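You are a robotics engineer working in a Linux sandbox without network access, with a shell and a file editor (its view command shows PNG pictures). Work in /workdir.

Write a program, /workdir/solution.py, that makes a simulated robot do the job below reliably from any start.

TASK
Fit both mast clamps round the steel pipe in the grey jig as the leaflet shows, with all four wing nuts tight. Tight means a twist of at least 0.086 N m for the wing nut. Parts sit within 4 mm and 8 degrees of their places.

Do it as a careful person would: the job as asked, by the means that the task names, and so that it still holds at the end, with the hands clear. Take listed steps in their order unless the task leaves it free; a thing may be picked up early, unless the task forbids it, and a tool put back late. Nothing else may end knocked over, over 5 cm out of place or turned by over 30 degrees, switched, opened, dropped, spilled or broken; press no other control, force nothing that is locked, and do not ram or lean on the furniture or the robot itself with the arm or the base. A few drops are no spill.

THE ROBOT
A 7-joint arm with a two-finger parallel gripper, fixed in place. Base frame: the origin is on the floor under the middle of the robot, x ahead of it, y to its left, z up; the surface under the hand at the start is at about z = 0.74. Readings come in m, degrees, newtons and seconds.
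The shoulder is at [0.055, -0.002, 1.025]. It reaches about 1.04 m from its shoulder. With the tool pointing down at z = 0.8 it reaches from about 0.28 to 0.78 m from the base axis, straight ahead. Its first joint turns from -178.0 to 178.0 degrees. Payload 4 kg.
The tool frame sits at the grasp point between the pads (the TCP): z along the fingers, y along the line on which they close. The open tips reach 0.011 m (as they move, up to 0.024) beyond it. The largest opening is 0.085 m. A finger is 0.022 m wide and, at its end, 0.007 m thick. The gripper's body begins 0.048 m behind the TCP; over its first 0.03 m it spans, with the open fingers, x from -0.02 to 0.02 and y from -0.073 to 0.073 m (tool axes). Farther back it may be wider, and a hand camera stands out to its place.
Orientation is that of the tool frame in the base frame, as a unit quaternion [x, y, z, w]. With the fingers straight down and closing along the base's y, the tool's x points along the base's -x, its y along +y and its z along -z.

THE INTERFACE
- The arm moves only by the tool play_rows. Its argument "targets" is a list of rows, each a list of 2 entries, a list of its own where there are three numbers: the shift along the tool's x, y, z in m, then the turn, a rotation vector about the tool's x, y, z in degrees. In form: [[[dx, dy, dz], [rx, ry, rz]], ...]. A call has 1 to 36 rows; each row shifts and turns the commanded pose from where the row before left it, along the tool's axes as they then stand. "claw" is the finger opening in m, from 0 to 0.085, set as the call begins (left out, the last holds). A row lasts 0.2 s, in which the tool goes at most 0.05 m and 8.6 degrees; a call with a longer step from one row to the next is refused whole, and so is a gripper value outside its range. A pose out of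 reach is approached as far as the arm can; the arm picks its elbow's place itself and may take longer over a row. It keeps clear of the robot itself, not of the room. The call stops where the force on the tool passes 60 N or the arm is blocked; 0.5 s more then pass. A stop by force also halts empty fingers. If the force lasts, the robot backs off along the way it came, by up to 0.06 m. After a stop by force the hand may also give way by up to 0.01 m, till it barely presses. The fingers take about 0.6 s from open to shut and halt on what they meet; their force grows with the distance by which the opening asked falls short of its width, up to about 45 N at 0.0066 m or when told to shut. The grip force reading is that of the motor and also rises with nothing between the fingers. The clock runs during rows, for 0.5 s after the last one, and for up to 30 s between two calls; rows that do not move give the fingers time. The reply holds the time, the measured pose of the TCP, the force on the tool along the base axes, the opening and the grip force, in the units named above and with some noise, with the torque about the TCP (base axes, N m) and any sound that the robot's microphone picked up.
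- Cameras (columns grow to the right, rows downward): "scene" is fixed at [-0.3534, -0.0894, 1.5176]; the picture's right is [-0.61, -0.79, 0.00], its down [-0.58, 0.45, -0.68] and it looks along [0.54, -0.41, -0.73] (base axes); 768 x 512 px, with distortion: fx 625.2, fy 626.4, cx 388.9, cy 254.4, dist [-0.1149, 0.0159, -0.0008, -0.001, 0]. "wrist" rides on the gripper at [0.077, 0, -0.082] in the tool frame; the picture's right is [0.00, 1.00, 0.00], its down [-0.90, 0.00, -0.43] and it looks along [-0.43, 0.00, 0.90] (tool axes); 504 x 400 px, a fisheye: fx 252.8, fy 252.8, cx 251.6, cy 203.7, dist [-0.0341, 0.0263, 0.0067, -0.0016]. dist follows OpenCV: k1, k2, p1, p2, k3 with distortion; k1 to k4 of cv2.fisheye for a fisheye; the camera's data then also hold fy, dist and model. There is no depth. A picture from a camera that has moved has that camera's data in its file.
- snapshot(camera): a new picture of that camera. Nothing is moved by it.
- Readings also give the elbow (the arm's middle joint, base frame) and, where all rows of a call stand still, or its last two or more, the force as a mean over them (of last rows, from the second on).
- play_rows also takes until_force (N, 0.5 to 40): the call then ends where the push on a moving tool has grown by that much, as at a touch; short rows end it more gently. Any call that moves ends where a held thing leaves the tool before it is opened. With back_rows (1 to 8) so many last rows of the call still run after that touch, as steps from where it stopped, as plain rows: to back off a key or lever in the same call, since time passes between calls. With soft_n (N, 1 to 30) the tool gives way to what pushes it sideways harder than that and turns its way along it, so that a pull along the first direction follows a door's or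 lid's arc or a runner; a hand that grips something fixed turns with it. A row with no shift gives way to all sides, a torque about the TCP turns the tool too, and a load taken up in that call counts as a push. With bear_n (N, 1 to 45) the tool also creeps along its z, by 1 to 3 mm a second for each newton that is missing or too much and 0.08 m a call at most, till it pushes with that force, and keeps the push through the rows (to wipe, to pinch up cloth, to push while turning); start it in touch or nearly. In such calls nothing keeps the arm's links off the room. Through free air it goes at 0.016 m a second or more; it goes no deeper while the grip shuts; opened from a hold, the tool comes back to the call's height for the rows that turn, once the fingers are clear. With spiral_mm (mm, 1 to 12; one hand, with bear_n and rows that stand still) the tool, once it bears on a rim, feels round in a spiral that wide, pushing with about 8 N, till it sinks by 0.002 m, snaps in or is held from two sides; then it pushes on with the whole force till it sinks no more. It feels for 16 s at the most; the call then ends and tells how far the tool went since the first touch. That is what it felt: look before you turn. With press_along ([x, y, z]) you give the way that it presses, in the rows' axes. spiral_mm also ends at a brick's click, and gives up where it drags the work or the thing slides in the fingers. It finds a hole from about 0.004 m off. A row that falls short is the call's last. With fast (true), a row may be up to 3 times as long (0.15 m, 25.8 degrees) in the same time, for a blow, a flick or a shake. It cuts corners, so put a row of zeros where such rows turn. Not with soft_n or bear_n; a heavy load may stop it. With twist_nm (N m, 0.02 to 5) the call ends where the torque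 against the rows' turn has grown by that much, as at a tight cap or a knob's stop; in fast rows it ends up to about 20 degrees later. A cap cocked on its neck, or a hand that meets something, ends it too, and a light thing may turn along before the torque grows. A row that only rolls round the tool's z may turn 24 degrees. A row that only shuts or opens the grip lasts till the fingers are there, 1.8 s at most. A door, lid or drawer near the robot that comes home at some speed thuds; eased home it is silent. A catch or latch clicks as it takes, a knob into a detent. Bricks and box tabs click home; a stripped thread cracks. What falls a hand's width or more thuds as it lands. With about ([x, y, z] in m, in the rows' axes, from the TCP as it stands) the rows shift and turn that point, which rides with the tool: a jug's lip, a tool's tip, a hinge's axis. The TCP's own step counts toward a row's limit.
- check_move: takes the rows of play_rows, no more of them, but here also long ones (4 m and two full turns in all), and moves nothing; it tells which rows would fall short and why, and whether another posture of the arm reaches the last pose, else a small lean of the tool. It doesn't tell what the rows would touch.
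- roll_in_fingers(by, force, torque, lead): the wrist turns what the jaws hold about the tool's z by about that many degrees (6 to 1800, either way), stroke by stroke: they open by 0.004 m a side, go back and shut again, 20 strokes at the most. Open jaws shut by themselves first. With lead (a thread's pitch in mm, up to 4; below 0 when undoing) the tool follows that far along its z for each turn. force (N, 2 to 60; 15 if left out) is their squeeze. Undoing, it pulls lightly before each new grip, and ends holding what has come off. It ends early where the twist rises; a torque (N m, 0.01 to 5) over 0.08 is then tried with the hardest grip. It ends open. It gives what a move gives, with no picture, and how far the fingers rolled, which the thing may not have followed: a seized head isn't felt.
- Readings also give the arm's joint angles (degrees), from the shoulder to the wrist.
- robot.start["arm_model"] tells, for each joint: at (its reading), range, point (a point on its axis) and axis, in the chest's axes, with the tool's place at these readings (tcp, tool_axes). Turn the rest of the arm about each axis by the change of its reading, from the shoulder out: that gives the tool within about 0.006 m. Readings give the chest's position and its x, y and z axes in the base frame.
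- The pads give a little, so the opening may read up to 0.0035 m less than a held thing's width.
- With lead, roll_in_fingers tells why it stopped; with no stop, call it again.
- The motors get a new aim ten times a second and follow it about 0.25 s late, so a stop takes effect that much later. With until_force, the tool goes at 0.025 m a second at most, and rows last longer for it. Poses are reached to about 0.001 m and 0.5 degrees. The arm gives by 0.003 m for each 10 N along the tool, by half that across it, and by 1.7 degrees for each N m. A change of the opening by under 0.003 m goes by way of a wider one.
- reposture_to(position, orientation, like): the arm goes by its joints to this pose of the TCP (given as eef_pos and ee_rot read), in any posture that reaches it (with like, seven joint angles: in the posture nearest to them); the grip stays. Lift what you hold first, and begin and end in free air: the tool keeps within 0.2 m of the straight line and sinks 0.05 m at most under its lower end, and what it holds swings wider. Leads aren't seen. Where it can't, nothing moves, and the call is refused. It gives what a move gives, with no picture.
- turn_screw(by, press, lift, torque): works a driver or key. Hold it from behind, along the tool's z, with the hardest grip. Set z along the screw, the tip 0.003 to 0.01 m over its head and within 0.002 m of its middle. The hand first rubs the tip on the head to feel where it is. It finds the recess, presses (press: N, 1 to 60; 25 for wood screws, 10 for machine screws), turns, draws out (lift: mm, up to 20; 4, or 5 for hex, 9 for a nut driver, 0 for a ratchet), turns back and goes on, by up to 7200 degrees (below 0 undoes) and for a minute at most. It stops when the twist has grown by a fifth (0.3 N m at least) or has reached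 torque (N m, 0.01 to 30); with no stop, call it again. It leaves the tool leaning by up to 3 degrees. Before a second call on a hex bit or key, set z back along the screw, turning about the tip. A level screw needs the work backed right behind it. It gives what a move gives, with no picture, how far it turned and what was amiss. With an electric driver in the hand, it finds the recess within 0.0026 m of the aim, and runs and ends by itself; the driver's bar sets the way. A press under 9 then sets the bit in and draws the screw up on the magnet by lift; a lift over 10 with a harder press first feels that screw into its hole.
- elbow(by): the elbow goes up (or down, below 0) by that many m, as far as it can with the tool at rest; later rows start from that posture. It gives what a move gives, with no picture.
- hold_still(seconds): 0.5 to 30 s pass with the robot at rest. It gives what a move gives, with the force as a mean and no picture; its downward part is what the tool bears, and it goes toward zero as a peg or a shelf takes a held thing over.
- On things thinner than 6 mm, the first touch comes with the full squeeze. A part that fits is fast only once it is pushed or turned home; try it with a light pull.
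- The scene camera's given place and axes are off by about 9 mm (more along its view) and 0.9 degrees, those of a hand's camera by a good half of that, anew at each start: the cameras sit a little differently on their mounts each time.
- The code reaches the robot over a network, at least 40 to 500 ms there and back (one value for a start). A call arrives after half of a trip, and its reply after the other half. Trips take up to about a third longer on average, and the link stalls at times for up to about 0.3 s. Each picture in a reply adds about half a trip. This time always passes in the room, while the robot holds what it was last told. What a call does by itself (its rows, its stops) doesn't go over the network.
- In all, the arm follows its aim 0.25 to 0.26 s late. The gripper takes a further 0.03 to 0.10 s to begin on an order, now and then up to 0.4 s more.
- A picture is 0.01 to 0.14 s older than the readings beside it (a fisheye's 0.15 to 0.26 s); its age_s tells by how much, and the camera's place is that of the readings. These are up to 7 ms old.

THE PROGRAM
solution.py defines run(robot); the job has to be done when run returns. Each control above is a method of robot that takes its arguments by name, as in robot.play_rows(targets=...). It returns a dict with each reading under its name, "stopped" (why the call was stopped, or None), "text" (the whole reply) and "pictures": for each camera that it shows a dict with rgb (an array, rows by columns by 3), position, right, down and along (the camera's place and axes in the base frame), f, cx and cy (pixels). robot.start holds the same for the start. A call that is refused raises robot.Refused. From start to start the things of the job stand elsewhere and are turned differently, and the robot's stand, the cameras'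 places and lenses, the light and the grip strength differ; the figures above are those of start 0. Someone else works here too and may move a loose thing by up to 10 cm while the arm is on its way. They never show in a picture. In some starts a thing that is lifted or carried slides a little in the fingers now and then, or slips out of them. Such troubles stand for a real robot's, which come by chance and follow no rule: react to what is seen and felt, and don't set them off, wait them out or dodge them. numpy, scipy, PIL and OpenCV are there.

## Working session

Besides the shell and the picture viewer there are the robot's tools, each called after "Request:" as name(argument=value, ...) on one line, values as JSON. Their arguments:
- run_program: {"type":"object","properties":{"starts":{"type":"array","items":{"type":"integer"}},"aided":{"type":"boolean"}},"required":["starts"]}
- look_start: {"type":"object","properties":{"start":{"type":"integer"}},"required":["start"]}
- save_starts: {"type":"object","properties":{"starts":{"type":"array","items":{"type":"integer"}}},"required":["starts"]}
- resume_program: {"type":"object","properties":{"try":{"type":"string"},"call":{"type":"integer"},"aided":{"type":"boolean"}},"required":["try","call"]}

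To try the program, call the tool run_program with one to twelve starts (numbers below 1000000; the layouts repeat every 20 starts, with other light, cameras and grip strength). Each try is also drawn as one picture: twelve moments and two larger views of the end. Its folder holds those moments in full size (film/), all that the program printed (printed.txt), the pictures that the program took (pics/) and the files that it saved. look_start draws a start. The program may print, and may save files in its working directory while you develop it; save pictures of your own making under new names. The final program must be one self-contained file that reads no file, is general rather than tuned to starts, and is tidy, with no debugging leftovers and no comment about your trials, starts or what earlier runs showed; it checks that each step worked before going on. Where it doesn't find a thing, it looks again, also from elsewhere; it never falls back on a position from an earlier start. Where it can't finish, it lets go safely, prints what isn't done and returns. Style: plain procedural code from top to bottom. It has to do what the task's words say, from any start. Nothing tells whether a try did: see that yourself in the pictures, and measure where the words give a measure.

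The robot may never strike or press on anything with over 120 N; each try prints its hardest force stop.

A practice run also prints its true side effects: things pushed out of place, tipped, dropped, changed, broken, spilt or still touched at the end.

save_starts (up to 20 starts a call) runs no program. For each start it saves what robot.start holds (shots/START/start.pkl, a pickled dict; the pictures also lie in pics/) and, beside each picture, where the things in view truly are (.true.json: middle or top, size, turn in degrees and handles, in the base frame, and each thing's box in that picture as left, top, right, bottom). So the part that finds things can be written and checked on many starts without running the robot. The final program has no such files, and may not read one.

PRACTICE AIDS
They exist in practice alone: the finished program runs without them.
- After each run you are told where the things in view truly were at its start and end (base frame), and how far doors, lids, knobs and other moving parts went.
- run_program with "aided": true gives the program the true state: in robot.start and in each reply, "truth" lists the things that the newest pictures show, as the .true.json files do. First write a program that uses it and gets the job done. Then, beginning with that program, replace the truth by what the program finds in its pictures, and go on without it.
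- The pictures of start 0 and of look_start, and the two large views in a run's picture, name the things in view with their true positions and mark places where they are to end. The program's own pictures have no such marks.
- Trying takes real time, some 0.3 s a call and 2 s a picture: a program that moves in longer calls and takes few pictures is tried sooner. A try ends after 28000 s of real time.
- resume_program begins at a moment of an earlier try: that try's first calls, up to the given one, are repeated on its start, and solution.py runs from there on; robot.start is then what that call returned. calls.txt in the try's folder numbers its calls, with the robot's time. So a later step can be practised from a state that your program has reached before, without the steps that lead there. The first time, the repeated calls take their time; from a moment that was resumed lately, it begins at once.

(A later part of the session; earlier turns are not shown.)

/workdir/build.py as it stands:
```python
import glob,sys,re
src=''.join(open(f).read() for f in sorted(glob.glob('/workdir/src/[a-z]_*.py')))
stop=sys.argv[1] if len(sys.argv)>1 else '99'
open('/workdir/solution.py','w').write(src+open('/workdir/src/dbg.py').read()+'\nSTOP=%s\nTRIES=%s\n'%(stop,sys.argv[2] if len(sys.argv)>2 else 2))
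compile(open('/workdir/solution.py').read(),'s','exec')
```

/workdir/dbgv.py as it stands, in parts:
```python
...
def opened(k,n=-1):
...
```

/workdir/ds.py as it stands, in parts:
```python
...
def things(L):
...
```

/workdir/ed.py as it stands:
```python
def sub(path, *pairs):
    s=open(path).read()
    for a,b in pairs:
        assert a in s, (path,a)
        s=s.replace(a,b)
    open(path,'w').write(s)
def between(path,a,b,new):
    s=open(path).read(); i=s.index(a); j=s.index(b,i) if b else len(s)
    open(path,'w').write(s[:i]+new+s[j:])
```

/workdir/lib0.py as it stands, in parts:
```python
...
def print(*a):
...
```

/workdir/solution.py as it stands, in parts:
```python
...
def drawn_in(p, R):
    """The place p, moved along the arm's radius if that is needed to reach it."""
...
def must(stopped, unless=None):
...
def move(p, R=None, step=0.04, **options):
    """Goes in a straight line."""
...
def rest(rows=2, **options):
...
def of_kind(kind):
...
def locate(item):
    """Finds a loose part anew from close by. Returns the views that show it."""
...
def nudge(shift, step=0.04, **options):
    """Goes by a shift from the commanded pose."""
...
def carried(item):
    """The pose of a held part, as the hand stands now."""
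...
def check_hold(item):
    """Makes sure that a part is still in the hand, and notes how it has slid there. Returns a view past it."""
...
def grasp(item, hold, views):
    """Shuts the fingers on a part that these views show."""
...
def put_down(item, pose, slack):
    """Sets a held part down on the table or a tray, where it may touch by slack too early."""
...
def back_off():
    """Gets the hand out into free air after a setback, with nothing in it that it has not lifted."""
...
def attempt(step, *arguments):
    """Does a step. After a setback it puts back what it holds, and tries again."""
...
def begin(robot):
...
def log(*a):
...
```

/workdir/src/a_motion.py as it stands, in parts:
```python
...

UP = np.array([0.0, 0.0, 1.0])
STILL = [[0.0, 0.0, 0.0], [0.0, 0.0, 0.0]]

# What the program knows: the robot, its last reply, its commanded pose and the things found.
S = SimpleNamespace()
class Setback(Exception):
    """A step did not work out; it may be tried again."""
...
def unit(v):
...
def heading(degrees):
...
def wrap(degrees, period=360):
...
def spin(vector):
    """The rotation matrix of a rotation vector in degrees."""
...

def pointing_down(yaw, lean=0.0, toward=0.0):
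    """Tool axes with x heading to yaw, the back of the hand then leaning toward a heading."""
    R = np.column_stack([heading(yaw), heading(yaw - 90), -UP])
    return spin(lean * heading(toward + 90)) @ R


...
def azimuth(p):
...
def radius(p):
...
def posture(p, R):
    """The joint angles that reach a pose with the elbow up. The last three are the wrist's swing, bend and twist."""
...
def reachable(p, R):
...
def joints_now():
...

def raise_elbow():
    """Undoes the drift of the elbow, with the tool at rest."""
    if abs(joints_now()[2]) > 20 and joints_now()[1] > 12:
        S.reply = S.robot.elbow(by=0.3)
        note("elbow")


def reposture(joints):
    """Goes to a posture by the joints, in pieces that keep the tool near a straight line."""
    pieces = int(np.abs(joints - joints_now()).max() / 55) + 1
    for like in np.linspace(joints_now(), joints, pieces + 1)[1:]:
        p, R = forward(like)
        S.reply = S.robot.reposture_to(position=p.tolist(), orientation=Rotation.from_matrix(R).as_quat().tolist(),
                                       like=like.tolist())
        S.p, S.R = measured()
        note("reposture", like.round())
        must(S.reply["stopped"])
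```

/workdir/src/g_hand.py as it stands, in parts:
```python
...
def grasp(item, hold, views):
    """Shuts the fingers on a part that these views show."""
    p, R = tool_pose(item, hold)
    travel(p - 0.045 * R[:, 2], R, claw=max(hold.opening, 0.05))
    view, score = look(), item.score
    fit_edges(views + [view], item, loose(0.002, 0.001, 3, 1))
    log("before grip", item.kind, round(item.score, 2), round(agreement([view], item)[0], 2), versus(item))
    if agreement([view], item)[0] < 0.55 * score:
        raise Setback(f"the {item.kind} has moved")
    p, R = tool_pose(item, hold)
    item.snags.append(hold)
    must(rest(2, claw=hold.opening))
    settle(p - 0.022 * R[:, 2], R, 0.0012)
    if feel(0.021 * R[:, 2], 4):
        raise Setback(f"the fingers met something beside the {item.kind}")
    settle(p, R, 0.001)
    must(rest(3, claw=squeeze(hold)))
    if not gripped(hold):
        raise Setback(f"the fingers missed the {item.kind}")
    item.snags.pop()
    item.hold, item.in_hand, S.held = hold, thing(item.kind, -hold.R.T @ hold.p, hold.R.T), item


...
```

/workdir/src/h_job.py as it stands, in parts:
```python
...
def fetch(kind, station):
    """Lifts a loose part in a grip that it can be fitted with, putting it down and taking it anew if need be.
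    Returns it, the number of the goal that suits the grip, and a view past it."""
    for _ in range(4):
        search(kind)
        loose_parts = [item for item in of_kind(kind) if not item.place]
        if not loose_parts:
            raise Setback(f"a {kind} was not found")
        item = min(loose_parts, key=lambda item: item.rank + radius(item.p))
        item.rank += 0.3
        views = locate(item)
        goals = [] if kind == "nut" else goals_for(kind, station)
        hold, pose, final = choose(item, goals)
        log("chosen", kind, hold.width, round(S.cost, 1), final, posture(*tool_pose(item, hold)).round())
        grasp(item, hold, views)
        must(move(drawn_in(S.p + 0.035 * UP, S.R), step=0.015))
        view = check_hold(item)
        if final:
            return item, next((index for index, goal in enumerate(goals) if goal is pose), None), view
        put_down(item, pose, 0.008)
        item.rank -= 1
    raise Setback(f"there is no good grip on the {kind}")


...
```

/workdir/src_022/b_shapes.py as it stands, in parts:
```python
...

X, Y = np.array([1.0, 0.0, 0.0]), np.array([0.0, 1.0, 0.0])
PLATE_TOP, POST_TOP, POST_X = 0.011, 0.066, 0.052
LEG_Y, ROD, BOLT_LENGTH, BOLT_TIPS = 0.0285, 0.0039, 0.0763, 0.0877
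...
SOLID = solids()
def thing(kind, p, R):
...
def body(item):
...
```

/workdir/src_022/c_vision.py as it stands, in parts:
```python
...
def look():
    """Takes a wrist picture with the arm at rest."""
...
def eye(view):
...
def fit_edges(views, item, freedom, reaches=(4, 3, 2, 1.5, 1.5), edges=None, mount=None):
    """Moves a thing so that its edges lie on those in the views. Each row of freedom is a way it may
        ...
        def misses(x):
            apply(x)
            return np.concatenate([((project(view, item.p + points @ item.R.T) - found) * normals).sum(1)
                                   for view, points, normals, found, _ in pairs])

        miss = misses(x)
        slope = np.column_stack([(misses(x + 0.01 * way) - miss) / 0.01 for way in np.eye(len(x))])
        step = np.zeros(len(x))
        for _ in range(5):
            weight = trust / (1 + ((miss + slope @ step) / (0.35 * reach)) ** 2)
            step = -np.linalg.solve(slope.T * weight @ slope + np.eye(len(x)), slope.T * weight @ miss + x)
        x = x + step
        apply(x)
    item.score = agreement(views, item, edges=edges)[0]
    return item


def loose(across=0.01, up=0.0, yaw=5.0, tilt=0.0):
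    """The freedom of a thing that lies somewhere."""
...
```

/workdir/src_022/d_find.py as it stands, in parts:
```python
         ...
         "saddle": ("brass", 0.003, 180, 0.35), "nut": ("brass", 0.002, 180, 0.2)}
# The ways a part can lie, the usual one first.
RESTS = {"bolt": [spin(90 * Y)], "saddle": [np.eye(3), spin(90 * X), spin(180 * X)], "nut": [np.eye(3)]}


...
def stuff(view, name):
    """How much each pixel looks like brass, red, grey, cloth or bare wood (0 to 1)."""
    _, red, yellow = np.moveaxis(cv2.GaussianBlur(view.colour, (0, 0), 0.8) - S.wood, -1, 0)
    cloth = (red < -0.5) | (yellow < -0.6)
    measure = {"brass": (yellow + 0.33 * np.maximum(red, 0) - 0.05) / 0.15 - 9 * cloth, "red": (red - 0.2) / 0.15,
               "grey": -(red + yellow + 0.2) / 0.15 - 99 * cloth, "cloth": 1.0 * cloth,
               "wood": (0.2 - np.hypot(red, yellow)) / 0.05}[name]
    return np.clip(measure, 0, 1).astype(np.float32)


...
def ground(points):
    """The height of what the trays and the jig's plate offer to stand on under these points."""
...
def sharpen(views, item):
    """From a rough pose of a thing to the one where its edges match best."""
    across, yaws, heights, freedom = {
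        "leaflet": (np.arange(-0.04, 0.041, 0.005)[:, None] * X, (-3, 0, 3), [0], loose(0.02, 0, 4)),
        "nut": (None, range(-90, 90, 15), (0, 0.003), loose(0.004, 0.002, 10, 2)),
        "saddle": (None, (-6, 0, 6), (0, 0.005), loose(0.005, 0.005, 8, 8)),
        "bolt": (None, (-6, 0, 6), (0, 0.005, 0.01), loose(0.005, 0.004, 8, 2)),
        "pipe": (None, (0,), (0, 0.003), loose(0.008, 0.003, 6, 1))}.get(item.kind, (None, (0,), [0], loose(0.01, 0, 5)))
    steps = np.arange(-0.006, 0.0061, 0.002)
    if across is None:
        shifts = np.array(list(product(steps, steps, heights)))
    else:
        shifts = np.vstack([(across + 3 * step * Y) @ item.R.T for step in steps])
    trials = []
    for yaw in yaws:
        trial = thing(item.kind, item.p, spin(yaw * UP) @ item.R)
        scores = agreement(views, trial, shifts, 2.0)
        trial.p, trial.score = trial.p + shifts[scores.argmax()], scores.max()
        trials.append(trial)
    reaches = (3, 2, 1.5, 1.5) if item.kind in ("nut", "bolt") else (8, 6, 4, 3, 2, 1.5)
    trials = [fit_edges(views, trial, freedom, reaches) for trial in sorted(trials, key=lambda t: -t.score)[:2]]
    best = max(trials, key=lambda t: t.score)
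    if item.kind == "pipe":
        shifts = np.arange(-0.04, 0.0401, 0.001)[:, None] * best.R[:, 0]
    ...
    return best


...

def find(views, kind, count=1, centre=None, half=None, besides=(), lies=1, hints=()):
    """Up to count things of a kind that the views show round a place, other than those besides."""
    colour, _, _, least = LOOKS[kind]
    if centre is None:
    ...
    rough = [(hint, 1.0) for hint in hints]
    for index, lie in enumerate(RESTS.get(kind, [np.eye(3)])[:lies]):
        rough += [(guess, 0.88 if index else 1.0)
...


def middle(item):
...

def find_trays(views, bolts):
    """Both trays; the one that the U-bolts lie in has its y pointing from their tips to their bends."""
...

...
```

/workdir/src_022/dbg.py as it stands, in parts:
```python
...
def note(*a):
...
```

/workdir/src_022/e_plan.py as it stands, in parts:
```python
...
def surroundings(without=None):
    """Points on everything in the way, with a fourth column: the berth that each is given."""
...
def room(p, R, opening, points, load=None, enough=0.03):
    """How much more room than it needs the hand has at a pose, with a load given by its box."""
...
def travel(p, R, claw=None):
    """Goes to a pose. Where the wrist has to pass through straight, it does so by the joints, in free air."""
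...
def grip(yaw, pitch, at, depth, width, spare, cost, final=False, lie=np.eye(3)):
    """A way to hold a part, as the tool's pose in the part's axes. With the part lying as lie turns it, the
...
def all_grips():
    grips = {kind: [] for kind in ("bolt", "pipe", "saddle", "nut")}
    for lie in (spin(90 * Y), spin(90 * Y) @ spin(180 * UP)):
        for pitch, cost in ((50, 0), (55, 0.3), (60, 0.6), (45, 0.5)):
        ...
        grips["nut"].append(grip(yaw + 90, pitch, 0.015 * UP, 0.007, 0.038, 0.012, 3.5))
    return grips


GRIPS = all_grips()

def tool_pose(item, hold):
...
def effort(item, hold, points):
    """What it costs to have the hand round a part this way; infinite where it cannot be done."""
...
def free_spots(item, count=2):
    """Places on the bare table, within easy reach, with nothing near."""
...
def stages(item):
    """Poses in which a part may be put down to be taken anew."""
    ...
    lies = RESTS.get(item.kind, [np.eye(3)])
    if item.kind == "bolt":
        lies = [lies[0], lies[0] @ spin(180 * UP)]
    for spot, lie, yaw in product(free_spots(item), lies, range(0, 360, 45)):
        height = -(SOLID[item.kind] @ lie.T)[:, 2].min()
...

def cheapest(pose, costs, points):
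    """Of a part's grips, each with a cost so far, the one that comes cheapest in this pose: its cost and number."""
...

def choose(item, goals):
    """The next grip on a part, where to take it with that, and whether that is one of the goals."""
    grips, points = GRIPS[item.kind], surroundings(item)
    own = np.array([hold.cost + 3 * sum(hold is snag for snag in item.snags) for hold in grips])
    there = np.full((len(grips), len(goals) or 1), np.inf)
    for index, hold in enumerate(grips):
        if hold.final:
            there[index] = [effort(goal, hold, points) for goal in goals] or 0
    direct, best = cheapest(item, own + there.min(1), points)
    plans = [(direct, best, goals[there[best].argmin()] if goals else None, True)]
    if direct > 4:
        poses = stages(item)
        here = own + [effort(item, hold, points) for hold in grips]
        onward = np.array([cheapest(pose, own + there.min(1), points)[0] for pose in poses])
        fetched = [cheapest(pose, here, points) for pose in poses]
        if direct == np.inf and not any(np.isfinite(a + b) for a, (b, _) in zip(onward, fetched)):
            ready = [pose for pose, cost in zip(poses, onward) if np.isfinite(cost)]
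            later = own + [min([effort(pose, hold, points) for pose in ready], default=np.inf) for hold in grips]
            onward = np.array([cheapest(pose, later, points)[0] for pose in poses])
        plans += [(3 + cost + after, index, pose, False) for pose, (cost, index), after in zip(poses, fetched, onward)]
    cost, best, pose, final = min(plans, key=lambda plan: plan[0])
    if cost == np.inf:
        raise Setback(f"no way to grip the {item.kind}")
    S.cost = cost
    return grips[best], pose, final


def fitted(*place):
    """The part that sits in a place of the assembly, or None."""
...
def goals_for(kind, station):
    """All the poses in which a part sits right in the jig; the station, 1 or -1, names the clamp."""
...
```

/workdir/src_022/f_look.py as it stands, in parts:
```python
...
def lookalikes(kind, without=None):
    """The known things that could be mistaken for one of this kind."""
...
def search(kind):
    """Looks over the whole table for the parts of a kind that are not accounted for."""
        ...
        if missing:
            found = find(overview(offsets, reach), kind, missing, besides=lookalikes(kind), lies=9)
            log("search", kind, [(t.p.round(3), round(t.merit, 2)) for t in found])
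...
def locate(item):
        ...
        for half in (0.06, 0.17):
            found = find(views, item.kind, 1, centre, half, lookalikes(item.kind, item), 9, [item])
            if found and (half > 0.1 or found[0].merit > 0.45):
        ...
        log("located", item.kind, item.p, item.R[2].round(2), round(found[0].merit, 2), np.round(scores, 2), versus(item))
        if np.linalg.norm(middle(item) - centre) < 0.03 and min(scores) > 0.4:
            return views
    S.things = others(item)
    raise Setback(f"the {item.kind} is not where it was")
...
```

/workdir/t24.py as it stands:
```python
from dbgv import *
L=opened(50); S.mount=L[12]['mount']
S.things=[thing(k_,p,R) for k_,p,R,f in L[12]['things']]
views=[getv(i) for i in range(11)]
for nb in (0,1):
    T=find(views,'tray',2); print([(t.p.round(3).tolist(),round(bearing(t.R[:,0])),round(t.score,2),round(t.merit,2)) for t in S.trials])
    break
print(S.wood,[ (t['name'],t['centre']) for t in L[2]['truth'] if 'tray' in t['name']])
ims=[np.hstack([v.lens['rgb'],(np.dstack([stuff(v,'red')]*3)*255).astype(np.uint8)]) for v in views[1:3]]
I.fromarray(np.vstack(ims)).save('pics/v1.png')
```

View /workdir/pics/v1.png

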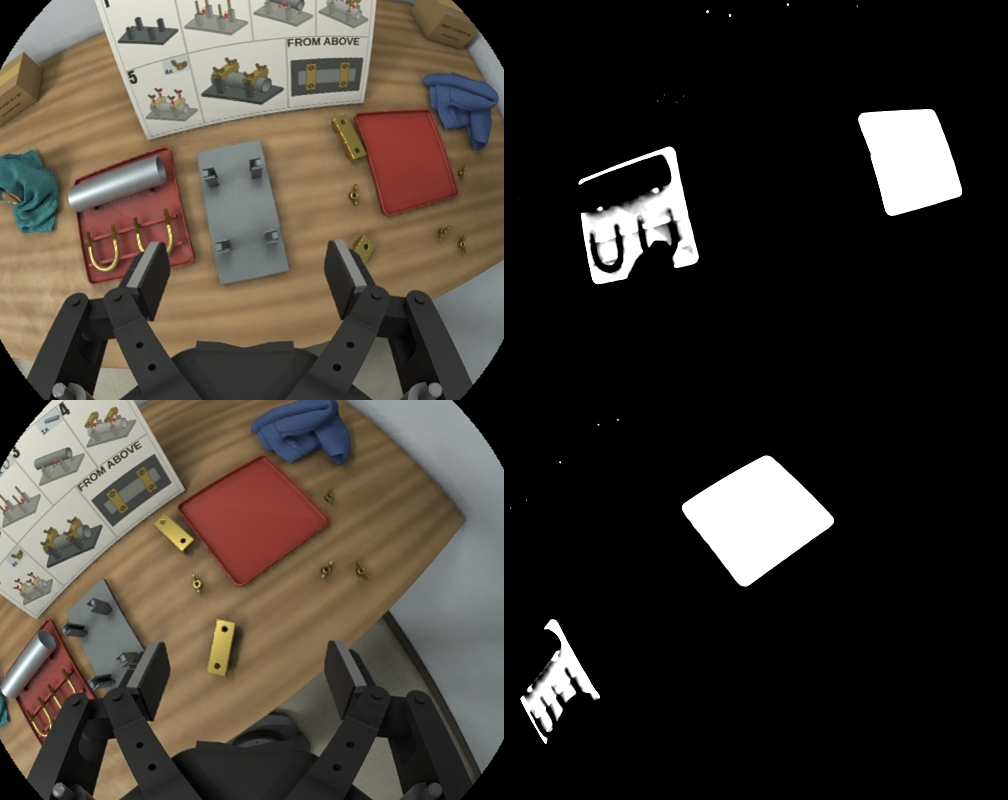

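```bash
cd /workdir && python - <<'E'
from ed import *
between('src/a_motion.py','def raise_elbow():','def reposture(','')
s=open('src/a_motion.py').read()
s+='''

def raise_elbow():
    """Undoes the drift of the elbow. With the upper arm near upright, that takes a move by the joints."""
    _, shoulder, swivel = joints_now()[:3]
    if abs(swivel) > 20 and shoulder > 12:
        S.reply = S.robot.elbow(by=0.3)
        note("elbow")
    elif abs(swivel) > 35 and S.p[2] > S.table + 0.15 and reachable(S.p, S.R):
        reposture(posture(S.p, S.R))
'''
open('src/a_motion.py','w').write(s)
sub('src/d_find.py',
('''# The ways a part can lie, the usual one first.
RESTS = {"bolt": [spin(90 * Y)], "saddle": [np.eye(3), spin(90 * X), spin(180 * X)], "nut": [np.eye(3)]}
''','''# The ways a part can rest, the usual one first, and how many of them a fall may end in.
RESTS = {"bolt": [spin(90 * Y), spin(90 * Y) @ spin(180 * UP)],
         "saddle": [spin(turn) for turn in (0 * X, 180 * X, 90 * X, -90 * X, 90 * Y, -90 * Y)],
         "nut": [spin(turn) for turn in (0 * X, 90 * X, -90 * X)]}
FALLS = {"saddle": 4, "nut": 3}
'''),
('''    return np.clip(measure, 0, 1).astype(np.float32)
''','''    image = np.clip(measure, 0, 1).astype(np.float32)
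    if name == "red":
        for patch in cv2.findContours((image > 0.5).astype(np.uint8), cv2.RETR_EXTERNAL, cv2.CHAIN_APPROX_SIMPLE)[0]:
            cv2.fillConvexPoly(image, cv2.convexHull(patch), 1)
    return image
'''),
('"nut": (None, range(-90, 90, 15), (0, 0.003), loose(0.004, 0.002, 10, 2)),','"nut": (None, range(-90, 90, 15), (0, 0.003), loose(0.004, 0.002, 10, 2 if item.R[2, 2] > 0.7 else 8)),'),
('besides=(), lies=1, hints=()):\n    """Up to count things of a kind that the views show round a place, other than those besides."""','besides=(), fallen=False, hints=()):\n    """Up to count things of a kind that the views show round a place, other than those besides."""'),
('RESTS.get(kind, [np.eye(3)])[:lies]','RESTS.get(kind, [np.eye(3)])[:FALLS.get(kind, 1) if fallen else 1]'),
('''def find_trays(''','''def lay_flat(item):
    """Takes a part that all but rests flat on the table or in a tray to rest exactly so."""
    for lie in RESTS.get(item.kind, []):
        tilt, centre = turn_onto(item.R @ lie[2], UP), middle(item)
        flat = thing(item.kind, centre + spin(tilt) @ (item.p - centre), spin(tilt) @ item.R)
        floor = ground(body(flat))
        gap = body(flat)[:, 2].min() - floor.max()
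        if np.linalg.norm(tilt) < (25 if item.kind == "nut" else 4) and np.ptp(floor) == 0 and gap < 0.0025:
            item.p, item.R = flat.p - gap * UP, flat.R


def find_trays('''))
sub('src/a_motion.py',('''def pointing_down(''','''def turn_onto(a, b):
    """The shortest rotation vector in degrees from one direction to another."""
    return unit(np.cross(a, b) + 1e-9 * X) * np.degrees(np.arccos(np.clip(a @ b, -1, 1)))


def pointing_down('''),('UP = np.array([0.0, 0.0, 1.0])\nSTILL = [[0.0, 0.0, 0.0], [0.0, 0.0, 0.0]]\n','X, Y, UP = np.eye(3)\n'))
sub('src/b_shapes.py',('X, Y = np.array([1.0, 0.0, 0.0]), np.array([0.0, 1.0, 0.0])\n',''))
sub('src/f_look.py',('besides=lookalikes(kind), lies=9)','besides=lookalikes(kind), fallen=True)'),
('lookalikes(item.kind, item), 9, [item])','lookalikes(item.kind, item), True, [item])'),
('''and min(scores) > 0.4:
            return views''','''and min(scores) > 0.4:
            lay_flat(item)
            return views'''))
sub('src/g_hand.py',('''        raise Setback(f"the {item.kind} has moved")
''','''        raise Setback(f"the {item.kind} has moved")
    lay_flat(item)
'''),
('''    view, score = look(), item.score
    fit_edges(views + [view], item, loose(0.002, 0.001, 3, 1))''','''    view, score = look(), item.score
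    fit_edges(views + [view], item, loose(0.002, 0.001, 3, 1))'''))
sub('src/e_plan.py',
('    for lie in (spin(90 * Y), spin(90 * Y) @ spin(180 * UP)):','    for lie in RESTS["bolt"]:'),
('''    return grips


GRIPS''','''    for yaw, pitch, lie in product((0, 180), (0, 20, -20, 36, -36, 45, -45, 54, -54), RESTS["saddle"][1:4]):
        low, high = (extreme(SOLID["saddle"] @ lie.T, axis=0) for extreme in (np.min, np.max))
        at = np.array([np.copysign(0.025, pitch * heading(yaw)[0]), (low[1] + high[1]) / 2, high[2]])
        grips["saddle"].append(grip(yaw, pitch, at, 0.014, high[1] - low[1], 0.016, 1, False, lie))
        grips["saddle"].append(grip(yaw + 90, pitch, at * [0, 1, 1], 0.014, 0.082, 0.003, 4, False, lie))
    for yaw, pitch, lie in product((0, 180), (0, 20, -20, 35, -35, 50, -50, 55, -55, 60, -60), RESTS["nut"][1:]):
        grips["nut"].append(grip(yaw + 90, pitch, lie @ (0.015 * UP), 0.0072, 0.038, 0.012, 2, False, lie))
        if abs(pitch) < 40:
            grips["nut"].append(grip(yaw, pitch, lie @ (0.0085 * UP), 0.0072, 0.017, 0.014, 3, False, lie))
    return grips


GRIPS'''),
('''    if item.kind == "bolt":
        lies = [lies[0], lies[0] @ spin(180 * UP)]
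    for spot, lie, yaw in product(free_spots(item), lies, range(0, 360, 45)):''','''    for spot, lie, yaw in product(free_spots(item), lies[:1] if item.R[2, 2] > 0.7 else lies, range(0, 360, 45)):'''))
between('src/e_plan.py','def cheapest(','def fitted(','''def choose(item, goals):
    """The next grip on a part, where to take it with that, and whether that is one of the goals."""
    grips, points = GRIPS[item.kind], surroundings(item)

    def efforts(poses):
        return np.array([[effort(pose, hold, points) for hold in grips] for pose in poses]).reshape(-1, len(grips))

    own = np.array([hold.cost + 3 * sum(hold is snag for snag in item.snags) for hold in grips])
    here = own + efforts([item])[0]
    there = np.where([hold.final for hold in grips], efforts(goals) if goals else [[0]], np.inf)
    poses, onward = list(goals) or [None], there
    if (here + there).min() > 4:
        poses += stages(item)
        staged = efforts(poses[len(there):])
        for _ in range(3):
            finish = (own + staged + onward.min(0)).min(1, keepdims=True)
            onward = np.vstack([there, 3 + staged + finish])
    pose, best = np.unravel_index((here + onward).argmin(), onward.shape)
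    S.cost = (here + onward).min()
    if here[best] + onward[pose, best] == np.inf:
        raise Setback(f"no way to grip the {item.kind}")
    return grips[best], poses[pose], pose < len(there)


''')
sub('src/h_job.py',('''    for _ in range(4):
        search(kind)''','''    for _ in range(5):
        search(kind)'''))
E
cat > t25.py <<'E'
from dbgv import *
import time
# planner on fallen parts
rng=np.random.default_rng(0)
for k,i in ((47,66),(48,60),(50,12),(46,23)):
    L=opened(k); S.mount=L[i]['mount']; base=[thing(k_,p,R) for k_,p,R,f in L[i]['things']]
    for t,(_,_,_,f) in zip(base,L[i]['things']): t.place=f
    S.jig=[t for t in base if t.kind=='jig'][0]
    for kind,lies in (('saddle',(1,2,3)),('nut',(1,2)),('bolt',(0,))) if k in(47,48) else (('bolt',(0,0)),):
        for li in lies:
            S.things=list(base); lie=RESTS[kind][li]
            if kind=='saddle' and not fitted('bolt',-1): continue
            while 1:
                sp=S.bare[rng.integers(len(S.bare)),:3]
                if radius(sp)<.78 and KDTree(surroundings()[:,:2]).query(sp[:2])[0]>.05: break
            it=thing(kind,sp-(SOLID[kind]@lie.T)[:,2].min()*UP,spin(rng.uniform(0,360)*UP)@lie); S.things.append(it)
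            out=[]; t0=time.time()
            for n in range(5):
                try: h,pose,fin=choose(it,[] if kind=='nut' else goals_for(kind,-1))
                except Setback as e: out.append('FAIL'); break
                p,R=tool_pose(it,h); out.append('w%d tilt%d c%.0f'%(h.width*1e3,np.degrees(np.arccos(-R[2,2])),S.cost))
                if fin: break
                it.p,it.R=pose.p,pose.R; out[-1]+='>%d'%np.argmax([l[2]@it.R[2] for l in RESTS[kind]])
            print(k,kind,li,round(radius(sp),2),out,'%.0fs'%(time.time()-t0),flush=True)
E
python t25.py; python t24.py | head -1
```

```text
47 saddle 1 0.74 ['w28 tilt36 c13>4', 'w28 tilt54 c7>0', 'w28 tilt0 c1'] 16s
[([0.627, -0.434, 0.741], 90, np.float64(0.89), np.float64(0.84)), ([0.615, 0.113, 0.741], 94, np.float64(0.95), np.float64(0.93))]/workdir/t25.py:21: RuntimeWarning: invalid value encountered in arccos
  p,R=tool_pose(it,h); out.append('w%d tilt%d c%.0f'%(h.width*1e3,np.degrees(np.arccos(-R[2,2])),S.cost))
Traceback (most recent call last):
  File "/workdir/t25.py", line 21, in <module>
    p,R=tool_pose(it,h); out.append('w%d tilt%d c%.0f'%(h.width*1e3,np.degrees(np.arccos(-R[2,2])),S.cost))
                                    ~~~~~~~~~~~~~~~~~~^~~~~~~~~~~~~~~~~~~~~~~~~~~~~~~~~~~~~~~~~~~~~~~~~~~~
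ValueError: cannot convert float NaN to integer
```

```bash
cd /workdir && sed -i 's/np.arccos(-R\[2,2\])/np.arccos(min(1,-R[2,2]))/' t25.py && python t25.py; cat t11.py | head -40; cat par.sh
```

```text
47 saddle 1 0.74 ['w28 tilt36 c13>4', 'w28 tilt54 c7>0', 'w28 tilt0 c1'] 17s
47 saddle 2 0.63 ['w24 tilt35 c13>5', 'w28 tilt53 c7>0', 'w28 tilt0 c1'] 17s
47 saddle 3 0.69 ['w24 tilt36 c13>4', 'w28 tilt53 c7>0', 'w28 tilt0 c1'] 16s
47 nut 1 0.6 ['FAIL'] 11s
47 nut 2 0.64 ['FAIL'] 11s
47 bolt 0 0.52 ['FAIL'] 3s
48 saddle 1 0.61 ['FAIL'] 7s
48 saddle 2 0.65 ['FAIL'] 7s
48 saddle 3 0.72 ['FAIL'] 6s
48 nut 1 0.65 ['FAIL'] 16s
48 nut 2 0.68 ['FAIL'] 10s
48 bolt 0 0.52 ['FAIL'] 3s
50 bolt 0 0.45 ['w65 tilt59 c8'] 2s
50 bolt 0 0.36 ['FAIL'] 2s
46 bolt 0 0.63 ['w65 tilt0 c13>0', 'w65 tilt59 c8'] 4s
46 bolt 0 0.71 ['w65 tilt0 c13>0', 'w65 tilt59 c8'] 4s
from dev import *
import sys,time
M=pickle.load(open('mounts.pkl','rb'))
for k in map(int,sys.argv[1:]):
    L=load(k); begin(L); S.table=.74; S.things=[]; T=things(L); t0=time.time()
    TT=[true_thing(t) for t in T]; TT=[t for t in TT if t]
    lf=[t for t in T if 'leaf' in t['name']][0]; c=np.array(lf['centre']); c[2]=.74; n=heading(lf['yaw']+90); n*=np.sign(n@(c-S.shoulder)); TT.append(thing('leaflet',c,spin((bearing(n)-90)*UP)))
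    S.middle=azimuth([t for t in TT if t.kind=='jig'][0].p)
    def rep(kind,F,n):
        s=''
        for f in F:
            t=min([t for t in TT if t.kind==kind or 'tray' in kind and 'tray' in t.kind],key=lambda t:np.linalg.norm(t.p-f.p))
            ax=2 if kind=='bolt' else 0
            s+=' %.0f/%.0f(%.2f)'%(np.linalg.norm(t.p-f.p)*1e3,wrap(bearing(f.R[:,ax])-bearing(t.R[:,ax]),90 if 'tray' in kind else 180),f.merit)
        rest=[t.merit for t in S.trials if all(np.linalg.norm(middle(t)-middle(f))>.02 for f in F)]
        return ' | '+kind[:4]+s+(' MISS' if len(F)<n else '')+' ~%.2f'%max(rest+[0])
    V=[mv(l) for l in L if l['name']=='survey']; learn_wood(V)
    o=str(k)
    F=find(V,'leaflet'); o+=rep('leaflet',F,1); o+=rep('jig',find(V,'jig',besides=F),1)
    S.mount=M[k][0]; S.calibrated=True; V=[mv(l) for l in L if l['name'] in('survey',)]
    S.things=[]
    for kind,n in (('leaflet',1),('jig',1),('tray',2),('pipe',1),('saddle',2),('bolt',2),('nut',4)):
        F=find(V,kind,n,besides=[t for t in S.things if 'tray' not in t.kind and (t.kind=='leaflet' or LOOKS[t.kind][0]==LOOKS[kind][0])]); o+=rep(kind,F,n); S.things+=F
    print(o,'%.0fs'%(time.time()-t0),flush=True)
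#!/bin/bash
# usage: par.sh script  -> runs layouts 0..19 on 2 cpus
export OMP_NUM_THREADS=1 OPENBLAS_NUM_THREADS=1
python $1 ${2:-0 1 2 3 4 5 6 7 8 9} > o1.txt 2>&1 &
python $1 ${3:-10 11 12 13 14 15 16 17 18 19} > o2.txt 2>&1; wait; cat o1.txt o2.txt
```

```bash
cd /workdir && cat > t26.py <<'E'
from dbgv import *
L=opened(47); S.things=[]; S.cloth=np.zeros((0,4)); pts=np.zeros((0,4))
for g in GRIPS['nut']:
    if g.width==.038 and g.cost>=2 and abs(g.R[1,2])>.3:
        side=thing('nut',[.5,0,S.table+.008],RESTS['nut'][1]); up=thing('nut',[.5,0,S.table],np.eye(3))
        p,R=tool_pose(side,g); p2,R2=tool_pose(up,g)
        if R[2,2]<-.3 and R2[2,2]<-.3: print(round(g.cost,1),'tilt',round(np.degrees(np.arccos(-R[2,2]))),'cam up' if R[2,0]>0 else 'cam under',[round(room(*q,o,pts)*1e3,1) for q in((p,R),(p2,R2)) for o in(g.width,g.opening)])
for r in (.3,.33,.36,.4): print(r,posture(np.array([S.shoulder[0]+r,0,.76]),pointing_down(0)).round())
E
python t26.py
```

```text
4.3 tilt 66 cam up [np.float64(-7.3), np.float64(-7.3), np.float64(11.5), np.float64(13.2)]
4.7 tilt 54 cam up [np.float64(-8.0), np.float64(-6.9), np.float64(11.5), np.float64(13.0)]
4.3 tilt 66 cam under [np.float64(-53.3), np.float64(-53.3), np.float64(11.5), np.float64(13.2)]
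4.7 tilt 54 cam under [np.float64(-29.8), np.float64(-29.8), np.float64(11.5), np.float64(13.0)]
5.1 tilt 42 cam under [np.float64(-8.0), np.float64(-6.6), np.float64(11.5), np.float64(12.7)]
2.7 tilt 20 cam up [np.float64(4.3), np.float64(6.0), np.float64(-52.7), np.float64(-52.7)]
3.2 tilt 35 cam up [np.float64(4.3), np.float64(5.8), np.float64(-24.8), np.float64(-24.8)]
3.7 tilt 50 cam up [np.float64(4.3), np.float64(5.5), np.float64(-0.9), np.float64(4.5)]
3.8 tilt 55 cam up [np.float64(4.3), np.float64(5.4), np.float64(-0.7), np.float64(4.8)]
4.0 tilt 60 cam up [np.float64(4.3), np.float64(5.2), np.float64(-0.7), np.float64(4.9)]
2.7 tilt 20 cam under [np.float64(4.3), np.float64(6.0), np.float64(-8.3), np.float64(-8.3)]
3.2 tilt 35 cam under [np.float64(4.3), np.float64(5.8), np.float64(-0.9), np.float64(4.2)]
3.7 tilt 50 cam under [np.float64(-12.8), np.float64(-12.8), np.float64(-0.9), np.float64(4.5)]
3.8 tilt 55 cam under [np.float64(-23.6), np.float64(-23.6), np.float64(-0.7), np.float64(4.8)]
4.0 tilt 60 cam under [np.float64(-34.3), np.float64(-34.3), np.float64(-0.7), np.float64(4.9)]
0.3 [  0.  33.   0. 134.   0.  13.   0.]
0.33 [  0.  35.   0. 129.   0.  17.   0.]
0.36 [  0.  36.   0. 123.   0.  21.   0.]
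0.4 [  0.  39.   0. 115.   0.  26.   0.]
```

```bash
cd /workdir && sed -i 's/lie @ (0.015 \* UP), 0.0072, 0.038/lie @ (0.0173 * UP), 0.0072, 0.038/' src/e_plan.py && cat > t25.py <<'E'
from dbgv import *
import time,sys
# planner on fallen parts
for k in map(int,sys.argv[1:]):
    rng=np.random.default_rng(k)
    L=opened(k)
    for kind,lies,need in (('bolt',(0,0),0),('saddle',(1,2),3),('nut',(1,2,1),5)):
        i=[j for j,l in enumerate(L) if sum(t[3] is not None for t in l['things'])==need and len(l['things'])>8][2]
        S.mount=L[i]['mount']; base=[thing(k_,p,R) for k_,p,R,f in L[i]['things']]
        for t,(_,_,_,f) in zip(base,L[i]['things']): t.place=f
        S.jig=[t for t in base if t.kind=='jig'][0]
        for li in lies:
            S.things=list(base); lie=RESTS[kind][li]
            while 1:
                sp=S.bare[rng.integers(len(S.bare)),:3]
                it=thing(kind,sp-(SOLID[kind]@lie.T)[:,2].min()*UP,spin(rng.uniform(0,360)*UP)@lie)
                if .4<radius(sp)<.78 and abs(wrap(azimuth(sp)-S.middle))<40 and KDTree(surroundings()[:,:2]).query(body(it)[:,:2])[0].min()>.02: break
            S.things.append(it)
            out=[]; t0=time.time()
            for n in range(5):
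                try: h,pose,fin=choose(it,[] if kind=='nut' else goals_for(kind,-1))
                except Setback as e: out.append('FAIL'); break
                p,R=tool_pose(it,h); out.append('w%d t%d c%.0f'%(h.width*1e3,np.degrees(np.arccos(min(1,-R[2,2]))),S.cost))
                if fin: break
                it.p,it.R=pose.p,pose.R; out[-1]+='>%d'%np.argmax([l[2]@it.R[2] for l in RESTS[kind]])
            print(k,kind,li,round(radius(sp),2),' | '.join(out),'%.0fs'%(time.time()-t0),flush=True)
E
./par.sh t25.py "48 49" "51 25"
```

```text
48 bolt 0 0.61 w65 t0 c12>0 | w65 t50 c7 5s
48 bolt 0 0.63 w65 t50 c8 2s
48 saddle 1 0.68 w28 t36 c13>4 | w28 t53 c7>0 | w28 t0 c1 14s
48 saddle 2 0.67 w24 t36 c12>4 | w28 t54 c6>0 | w28 t0 c1 14s
48 nut 1 0.45 w38 t34 c7>0 | w15 t0 c0 12s
48 nut 2 0.76 w38 t20 c13>2 | w38 t34 c7>0 | w15 t0 c0 23s
48 nut 1 0.7 w38 t34 c7>0 | w15 t0 c0 11s
49 bolt 0 0.7 w65 t0 c13>0 | w65 t50 c8 3s
49 bolt 0 0.45 w65 t0 c13>0 | w65 t50 c8 3s
49 saddle 1 0.66 w28 t36 c13>4 | w28 t53 c6>0 | w28 t0 c1 13s
49 saddle 2 0.57 w24 t36 c12>5 | w28 t53 c6>0 | w28 t0 c1 14s
49 nut 1 0.43 w38 t35 c7>0 | w15 t0 c0 11s
49 nut 2 0.46 w38 t35 c7>0 | w15 t0 c0 12s
49 nut 1 0.47 w38 t0 c12>1 | w38 t34 c7>0 | w15 t0 c0 24s
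51 bolt 0 0.46 w65 t59 c7 2s
51 bolt 0 0.55 w65 t0 c13>0 | w65 t59 c8 4s
51 saddle 1 0.76 w28 t20 c17>1 | w28 t36 c13>4 | w28 t53 c6>0 | w28 t0 c1 21s
51 saddle 2 0.73 w24 t36 c13>5 | w28 t53 c6>0 | w28 t0 c1 15s
51 nut 1 0.46 w38 t0 c12>1 | w38 t34 c7>0 | w15 t0 c0 26s
51 nut 2 0.7 w38 t20 c13>2 | w38 t35 c7>0 | w15 t0 c0 22s
51 nut 1 0.63 w38 t0 c12>1 | w38 t34 c7>0 | w15 t0 c0 23s
25 bolt 0 0.74 w65 t50 c7 1s
25 bolt 0 0.67 w65 t0 c13>0 | w65 t50 c8 3s
25 saddle 1 0.63 w28 t0 c17>1 | w28 t36 c13>4 | w28 t53 c7>0 | w28 t0 c1 19s
25 saddle 2 0.52 w24 t36 c12>5 | w28 t53 c7>0 | w28 t0 c1 14s
25 nut 1 0.53 w38 t34 c7>0 | w15 t0 c0 12s
25 nut 2 0.56 w38 t50 c7>0 | w15 t0 c-0 11s
25 nut 1 0.63 w38 t34 c7>0 | w15 t0 c0 11s
```

```bash
cd /workdir && python - <<'E'
from ed import *
sub('src/e_plan.py',('0.0072, 0.038, 0.012, 2, False, lie))','0.0072, 0.038, 0.012, 2 + 2 * (abs(pitch) == 35), False, lie))'))
E
cat > src/test_fall.py <<'E'

_run2 = _run
def _fall(kind, rounds):
    rng = np.random.default_rng(int(abs(S.mount[0]) * 1e6))
    item = min(of_kind(kind), key=lambda t: abs(radius(t.p) - .55))
    for n in range(rounds):
        try:
            if item not in S.things:
                search(kind); item = S.things[-1]
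            for _ in range(5):
                views = locate(item)
                hold, pose, final = choose(item, [])
                log("chosen", kind, hold.width, round(S.cost, 1), final, 'tilt', round(np.degrees(np.arccos(min(1, -tool_pose(item, hold)[1][2, 2])))), 'lie', item.R[2].round(2))
                grasp(item, hold, views)
                must(move(drawn_in(S.p + 0.035 * UP, S.R), step=0.015))
                check_hold(item)
                if final: break
                put_down(item, pose, 0.008)
            spot = free_spots(item, 1)[0]; a = azimuth(spot)
            lean = 58
            R = pointing_down(a + (rng.choice([0, 50]) if kind == 'saddle' else rng.choice([60, -60, 90])), lean, a + 180)
            if kind == 'saddle' and n % 2: R = pointing_down(a + 90, lean, a + 180)
            p = spot + (0.085 if kind == 'saddle' else 0.07) * UP
            travel(p, R)
            at = carried(item); S.held = None; rest(4, claw=0.06); nudge(0.04 * UP)
            item.p = np.r_[at.p[:2], S.table + 0.01]
            log('DROPPED')
        except Setback as e:
            log('SETBACK', e); back_off()
            if S.held: put_down(S.held, S.held, np.inf)
def _run(robot):
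    jig = [t for t in robot.start['truth'] if 'jig' in t['name']][0]['centre']
    mode = 'nut' if abs(jig[0] - .562) < .002 else 'saddle' if abs(jig[0] - .585) < .002 else None
    if not mode: return _run2(robot)
    begin(robot); attempt(survey); _fall(mode, 7)
E
python build.py 4 5 && cat src/test_fall.py >> solution.py && sed -i 's/if item not in S.things:/if not any(item is t for t in S.things):/' solution.py src/test_fall.py && python -c "compile(open('solution.py').read(),'s','exec')"
```

```text
(no output)
```

Request:
run_program(starts=[68,88,69,89,46,50,52], aided=true)

```text
start 68: the program ran to its end; ended at 522 s after 242 calls; force stops 0; side effects: none; picture: runs/024_start68/film.png
truly, at the start (base frame, m): grey clamp jig middle [0.562, 0.025, 0.773], turned 81.0 degrees; short steel pipe middle [0.705, 0.271, 0.77], turned -89.0 degrees; u-bolt middle [0.603, 0.322, 0.758], turned -179.0 degrees; pipe saddle middle [0.553, -0.359, 0.754], turned -84.0 degrees; u-bolt middle [0.604, 0.218, 0.758], turned -179.0 degrees; pipe saddle middle [0.52, -0.202, 0.752], turned -28.0 degrees; wing nut middle [0.562, -0.45, 0.75], turned -77.0 degrees; wing nut middle [0.731, -0.289, 0.754], turned -178.0 degrees; wing nut middle [0.779, -0.358, 0.75], turned -74.0 degrees; wing nut middle [0.704, -0.116, 0.75], turned -63.0 degrees; red pipe tray middle [0.65, 0.271, 0.749], turned -89.0 degrees
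truly, at the end (base frame, m): grey clamp jig middle [0.562, 0.025, 0.773], turned 81.0 degrees; short steel pipe middle [0.705, 0.271, 0.77], turned -89.0 degrees; u-bolt middle [0.603, 0.322, 0.758], turned -179.0 degrees; pipe saddle middle [0.553, -0.359, 0.754], turned -84.0 degrees; u-bolt middle [0.604, 0.218, 0.758], turned -179.0 degrees; pipe saddle middle [0.52, -0.202, 0.752], turned -28.0 degrees; wing nut middle [0.562, -0.45, 0.75], turned -77.0 degrees; wing nut middle [0.731, -0.289, 0.754], turned -178.0 degrees; wing nut middle [0.779, -0.358, 0.75], turned -74.0 degrees; wing nut middle [0.486, 0.381, 0.747], turned 152.0 degrees; red pipe tray middle [0.65, 0.271, 0.749], turned -89.0 degrees; teal t-shirt middle [0.777, 0.519, 0.777]

start 88: the program ran to its end; ended at 296 s after 123 calls; force stops 0; side effects: none; picture: runs/024_start88/film.png
truly, at the start (base frame, m): grey clamp jig middle [0.562, 0.025, 0.773], turned 81.0 degrees; short steel pipe middle [0.705, 0.271, 0.77], turned -89.0 degrees; u-bolt middle [0.603, 0.322, 0.758], turned -179.0 degrees; pipe saddle middle [0.553, -0.359, 0.754], turned -84.0 degrees; u-bolt middle [0.604, 0.218, 0.758], turned -179.0 degrees; pipe saddle middle [0.52, -0.202, 0.752], turned -28.0 degrees; wing nut middle [0.562, -0.45, 0.75], turned -77.0 degrees; wing nut middle [0.731, -0.289, 0.754], turned -178.0 degrees; wing nut middle [0.779, -0.358, 0.75], turned -74.0 degrees; wing nut middle [0.704, -0.116, 0.75], turned -63.0 degrees; red saddle tray middle [0.658, -0.28, 0.746], turned -90.0 degrees
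truly, at the end (base frame, m): grey clamp jig middle [0.562, 0.025, 0.773], turned 81.0 degrees; short steel pipe middle [0.705, 0.271, 0.77], turned -89.0 degrees; u-bolt middle [0.603, 0.322, 0.758], turned -179.0 degrees; pipe saddle middle [0.553, -0.359, 0.754], turned -84.0 degrees; u-bolt middle [0.604, 0.218, 0.758], turned -179.0 degrees; pipe saddle middle [0.52, -0.202, 0.752], turned -28.0 degrees; wing nut middle [0.562, -0.45, 0.75], turned -77.0 degrees; wing nut middle [0.731, -0.289, 0.754], turned -178.0 degrees; wing nut middle [0.779, -0.358, 0.75], turned -74.0 degrees; wing nut middle [0.768, -0.115, 0.747], turned -134.0 degrees; mast clamps leaflet middle [0.877, 0.009, 0.873], turned -90.0 degrees; red saddle tray middle [0.658, -0.28, 0.746], turned -90.0 degrees; red pipe tray middle [0.65, 0.271, 0.749], turned -89.0 degrees

start 69: the program ran to its end; ended at 1159 s after 624 calls; force stops 0; side effects: none; picture: runs/024_start69/film.png
truly, at the start (base frame, m): grey clamp jig middle [0.585, -0.072, 0.773], turned 39.0 degrees; short steel pipe middle [0.717, 0.171, 0.77], turned -91.0 degrees; u-bolt middle [0.617, 0.225, 0.758], turned 179.0 degrees; pipe saddle middle [0.474, -0.277, 0.752], turned 119.0 degrees; u-bolt middle [0.615, 0.121, 0.758], turned 179.0 degrees; pipe saddle middle [0.799, -0.431, 0.752], turned -134.0 degrees; wing nut middle [0.684, -0.434, 0.754], turned 166.0 degrees; wing nut middle [0.687, -0.307, 0.754], turned 42.0 degrees; wing nut middle [0.577, -0.22, 0.75], turned 165.0 degrees; wing nut middle [0.545, -0.525, 0.75], turned 143.0 degrees; red saddle tray middle [0.658, -0.38, 0.746], turned -90.0 degrees
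truly, at the end (base frame, m): grey clamp jig middle [0.585, -0.072, 0.773], turned 39.0 degrees; short steel pipe middle [0.717, 0.171, 0.77], turned -91.0 degrees; u-bolt middle [0.617, 0.225, 0.758], turned 179.0 degrees; pipe saddle middle [0.494, -0.448, 0.752], turned 41.0 degrees; u-bolt middle [0.615, 0.121, 0.758], turned 179.0 degrees; pipe saddle middle [0.799, -0.431, 0.752], turned -134.0 degrees; wing nut middle [0.684, -0.434, 0.754], turned 166.0 degrees; wing nut middle [0.688, -0.307, 0.754], turned 42.0 degrees; wing nut middle [0.577, -0.22, 0.75], turned 165.0 degrees; wing nut middle [0.545, -0.525, 0.75], turned 143.0 degrees; red saddle tray middle [0.658, -0.38, 0.746], turned -90.0 degrees; blue shorts middle [0.782, -0.609, 0.772]

start 89: the program ran to its end; ended at 906 s after 453 calls; force stops 0; side effects: none; picture: runs/024_start89/film.png
truly, at the start (base frame, m): grey clamp jig middle [0.585, -0.072, 0.773], turned 39.0 degrees; short steel pipe middle [0.717, 0.171, 0.77], turned -91.0 degrees; u-bolt middle [0.617, 0.225, 0.758], turned 179.0 degrees; pipe saddle middle [0.474, -0.277, 0.752], turned 119.0 degrees; u-bolt middle [0.615, 0.121, 0.758], turned 179.0 degrees; pipe saddle middle [0.799, -0.431, 0.752], turned -134.0 degrees; wing nut middle [0.684, -0.434, 0.754], turned 166.0 degrees; wing nut middle [0.687, -0.307, 0.754], turned 42.0 degrees; wing nut middle [0.577, -0.22, 0.75], turned 165.0 degrees; wing nut middle [0.545, -0.525, 0.75], turned 143.0 degrees; red pipe tray middle [0.662, 0.172, 0.749], turned -91.0 degrees; teal t-shirt middle [0.777, 0.419, 0.777]
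truly, at the end (base frame, m): grey clamp jig middle [0.585, -0.072, 0.773], turned 39.0 degrees; short steel pipe middle [0.717, 0.171, 0.77], turned -91.0 degrees; u-bolt middle [0.617, 0.225, 0.758], turned 179.0 degrees; pipe saddle middle [0.527, -0.441, 0.759], turned -53.0 degrees; u-bolt middle [0.615, 0.121, 0.758], turned 179.0 degrees; pipe saddle middle [0.801, -0.431, 0.752], turned -136.0 degrees; wing nut middle [0.686, -0.434, 0.754], turned 167.0 degrees; wing nut middle [0.689, -0.307, 0.754], turned 42.0 degrees; wing nut middle [0.577, -0.22, 0.75], turned 165.0 degrees; wing nut middle [0.545, -0.525, 0.75], turned 143.0 degrees; red saddle tray middle [0.662, -0.38, 0.746], turned -89.0 degrees; blue shorts middle [0.782, -0.609, 0.772]

start 46: the program ran to its end; ended at 440 s after 256 calls; force stops 0; side effects: none; picture: runs/024_start46/film.png
truly, at the start (base frame, m): grey clamp jig middle [0.546, -0.083, 0.773], turned -167.0 degrees; short steel pipe middle [0.513, 0.145, 0.764], turned -82.0 degrees; u-bolt middle [0.612, 0.342, 0.758], turned -180.0 degrees; pipe saddle middle [0.675, -0.291, 0.756], turned -90.0 degrees; u-bolt middle [0.612, 0.238, 0.758], turned -180.0 degrees; pipe saddle middle [0.467, -0.338, 0.752], turned -41.0 degrees; wing nut middle [0.69, -0.376, 0.754], turned 150.0 degrees; wing nut middle [0.555, -0.446, 0.75], turned -135.0 degrees; wing nut middle [0.62, -0.355, 0.754], turned 69.0 degrees; wing nut middle [0.754, -0.136, 0.75], turned -65.0 degrees; red saddle tray middle [0.66, -0.286, 0.746], turned -86.0 degrees
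truly, at the end (base frame, m): grey clamp jig middle [0.639, -0.045, 0.773], turned -168.0 degrees; short steel pipe middle [0.639, -0.045, 0.784], turned -168.0 degrees; u-bolt middle [0.588, -0.056, 0.79], turned -169.0 degrees; pipe saddle middle [0.675, -0.291, 0.756], turned -90.0 degrees; u-bolt middle [0.69, -0.035, 0.79], turned 12.0 degrees; pipe saddle middle [0.467, -0.338, 0.752], turned -41.0 degrees; wing nut middle [0.69, -0.376, 0.754], turned 150.0 degrees; wing nut middle [0.555, -0.446, 0.75], turned -135.0 degrees; wing nut middle [0.62, -0.355, 0.754], turned 69.0 degrees; wing nut middle [0.754, -0.136, 0.75], turned -65.0 degrees; red saddle tray middle [0.66, -0.286, 0.746], turned -86.0 degrees; mast clamps leaflet middle [0.894, 0.041, 0.873], turned -86.0 degrees
56.0 the jig does not show clearly
Both clamps are fitted and tight.

start 50: the program ran to its end; ended at 434 s after 262 calls; force stops 0; side effects: none; picture: runs/024_start50/film.png
truly, at the start (base frame, m): grey clamp jig middle [0.591, -0.089, 0.773], turned 0.0 degrees; short steel pipe middle [0.672, 0.115, 0.77], turned -86.0 degrees; u-bolt middle [0.567, 0.16, 0.758], turned -176.0 degrees; pipe saddle middle [0.469, -0.253, 0.752], turned 42.0 degrees; u-bolt middle [0.575, 0.056, 0.758], turned -176.0 degrees; pipe saddle middle [0.677, -0.299, 0.752], turned -81.0 degrees; wing nut middle [0.576, -0.281, 0.75], turned -17.0 degrees; wing nut middle [0.426, -0.519, 0.75], turned 174.0 degrees; wing nut middle [0.466, -0.467, 0.75], turned 109.0 degrees; wing nut middle [0.572, -0.575, 0.75], turned 137.0 degrees; red pipe tray middle [0.617, 0.111, 0.749], turned -86.0 degrees; teal t-shirt middle [0.727, 0.369, 0.777]
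truly, at the end (base frame, m): grey clamp jig middle [0.591, -0.089, 0.773], turned 0.0 degrees; short steel pipe middle [0.591, -0.089, 0.784], turned -180.0 degrees; u-bolt middle [0.539, -0.089, 0.79], turned -180.0 degrees; pipe saddle middle [0.469, -0.253, 0.752], turned 42.0 degrees; u-bolt middle [0.643, -0.088, 0.79], turned 0.0 degrees; pipe saddle middle [0.677, -0.299, 0.752], turned -81.0 degrees; wing nut middle [0.576, -0.281, 0.75], turned -17.0 degrees; wing nut middle [0.426, -0.519, 0.75], turned 174.0 degrees; wing nut middle [0.466, -0.467, 0.75], turned 109.0 degrees; wing nut middle [0.572, -0.575, 0.75], turned 137.0 degrees; red pipe tray middle [0.617, 0.111, 0.749], turned -86.0 degrees; mast clamps leaflet middle [0.847, -0.155, 0.873], turned -90.0 degrees
171.5 the bolt has turned too far in the hand
Both clamps are fitted and tight.

start 52: the program ran to its end; ended at 346 s after 205 calls; force stops 0; side effects: none; picture: runs/024_start52/film.png
truly, at the start (base frame, m): grey clamp jig middle [0.437, 0.195, 0.773], turned -55.0 degrees; short steel pipe middle [0.593, 0.471, 0.77], turned -95.0 degrees; u-bolt middle [0.498, 0.532, 0.758], turned 175.0 degrees; pipe saddle middle [0.625, 0.095, 0.752], turned 22.0 degrees; u-bolt middle [0.488, 0.428, 0.758], turned 175.0 degrees; pipe saddle middle [0.592, -0.14, 0.756], turned -123.0 degrees; wing nut middle [0.64, 0.248, 0.75], turned 27.0 degrees; wing nut middle [0.619, 0.196, 0.75], turned 129.0 degrees; wing nut middle [0.676, -0.063, 0.75], turned -73.0 degrees; wing nut middle [0.572, 0.051, 0.75], turned 85.0 degrees; red saddle tray middle [0.558, -0.08, 0.746], turned -90.0 degrees; blue shorts middle [0.682, -0.309, 0.772]
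truly, at the end (base frame, m): grey clamp jig middle [0.437, 0.195, 0.773], turned -56.0 degrees; short steel pipe middle [0.436, 0.196, 0.784], turned -56.0 degrees; u-bolt middle [0.467, 0.152, 0.79], turned 124.0 degrees; pipe saddle middle [0.625, 0.095, 0.752], turned 22.0 degrees; u-bolt middle [0.408, 0.238, 0.79], turned 124.0 degrees; pipe saddle middle [0.592, -0.14, 0.756], turned -123.0 degrees; wing nut middle [0.64, 0.248, 0.75], turned 27.0 degrees; wing nut middle [0.619, 0.196, 0.75], turned 129.0 degrees; wing nut middle [0.676, -0.063, 0.75], turned -73.0 degrees; wing nut middle [0.572, 0.051, 0.75], turned 85.0 degrees; mast clamps leaflet middle [0.796, 0.297, 0.873], turned -96.0 degrees; red saddle tray middle [0.558, -0.08, 0.746], turned -90.0 degrees; red pipe tray middle [0.539, 0.476, 0.749], turned -95.0 degrees
Both clamps are fitted and tight.
```

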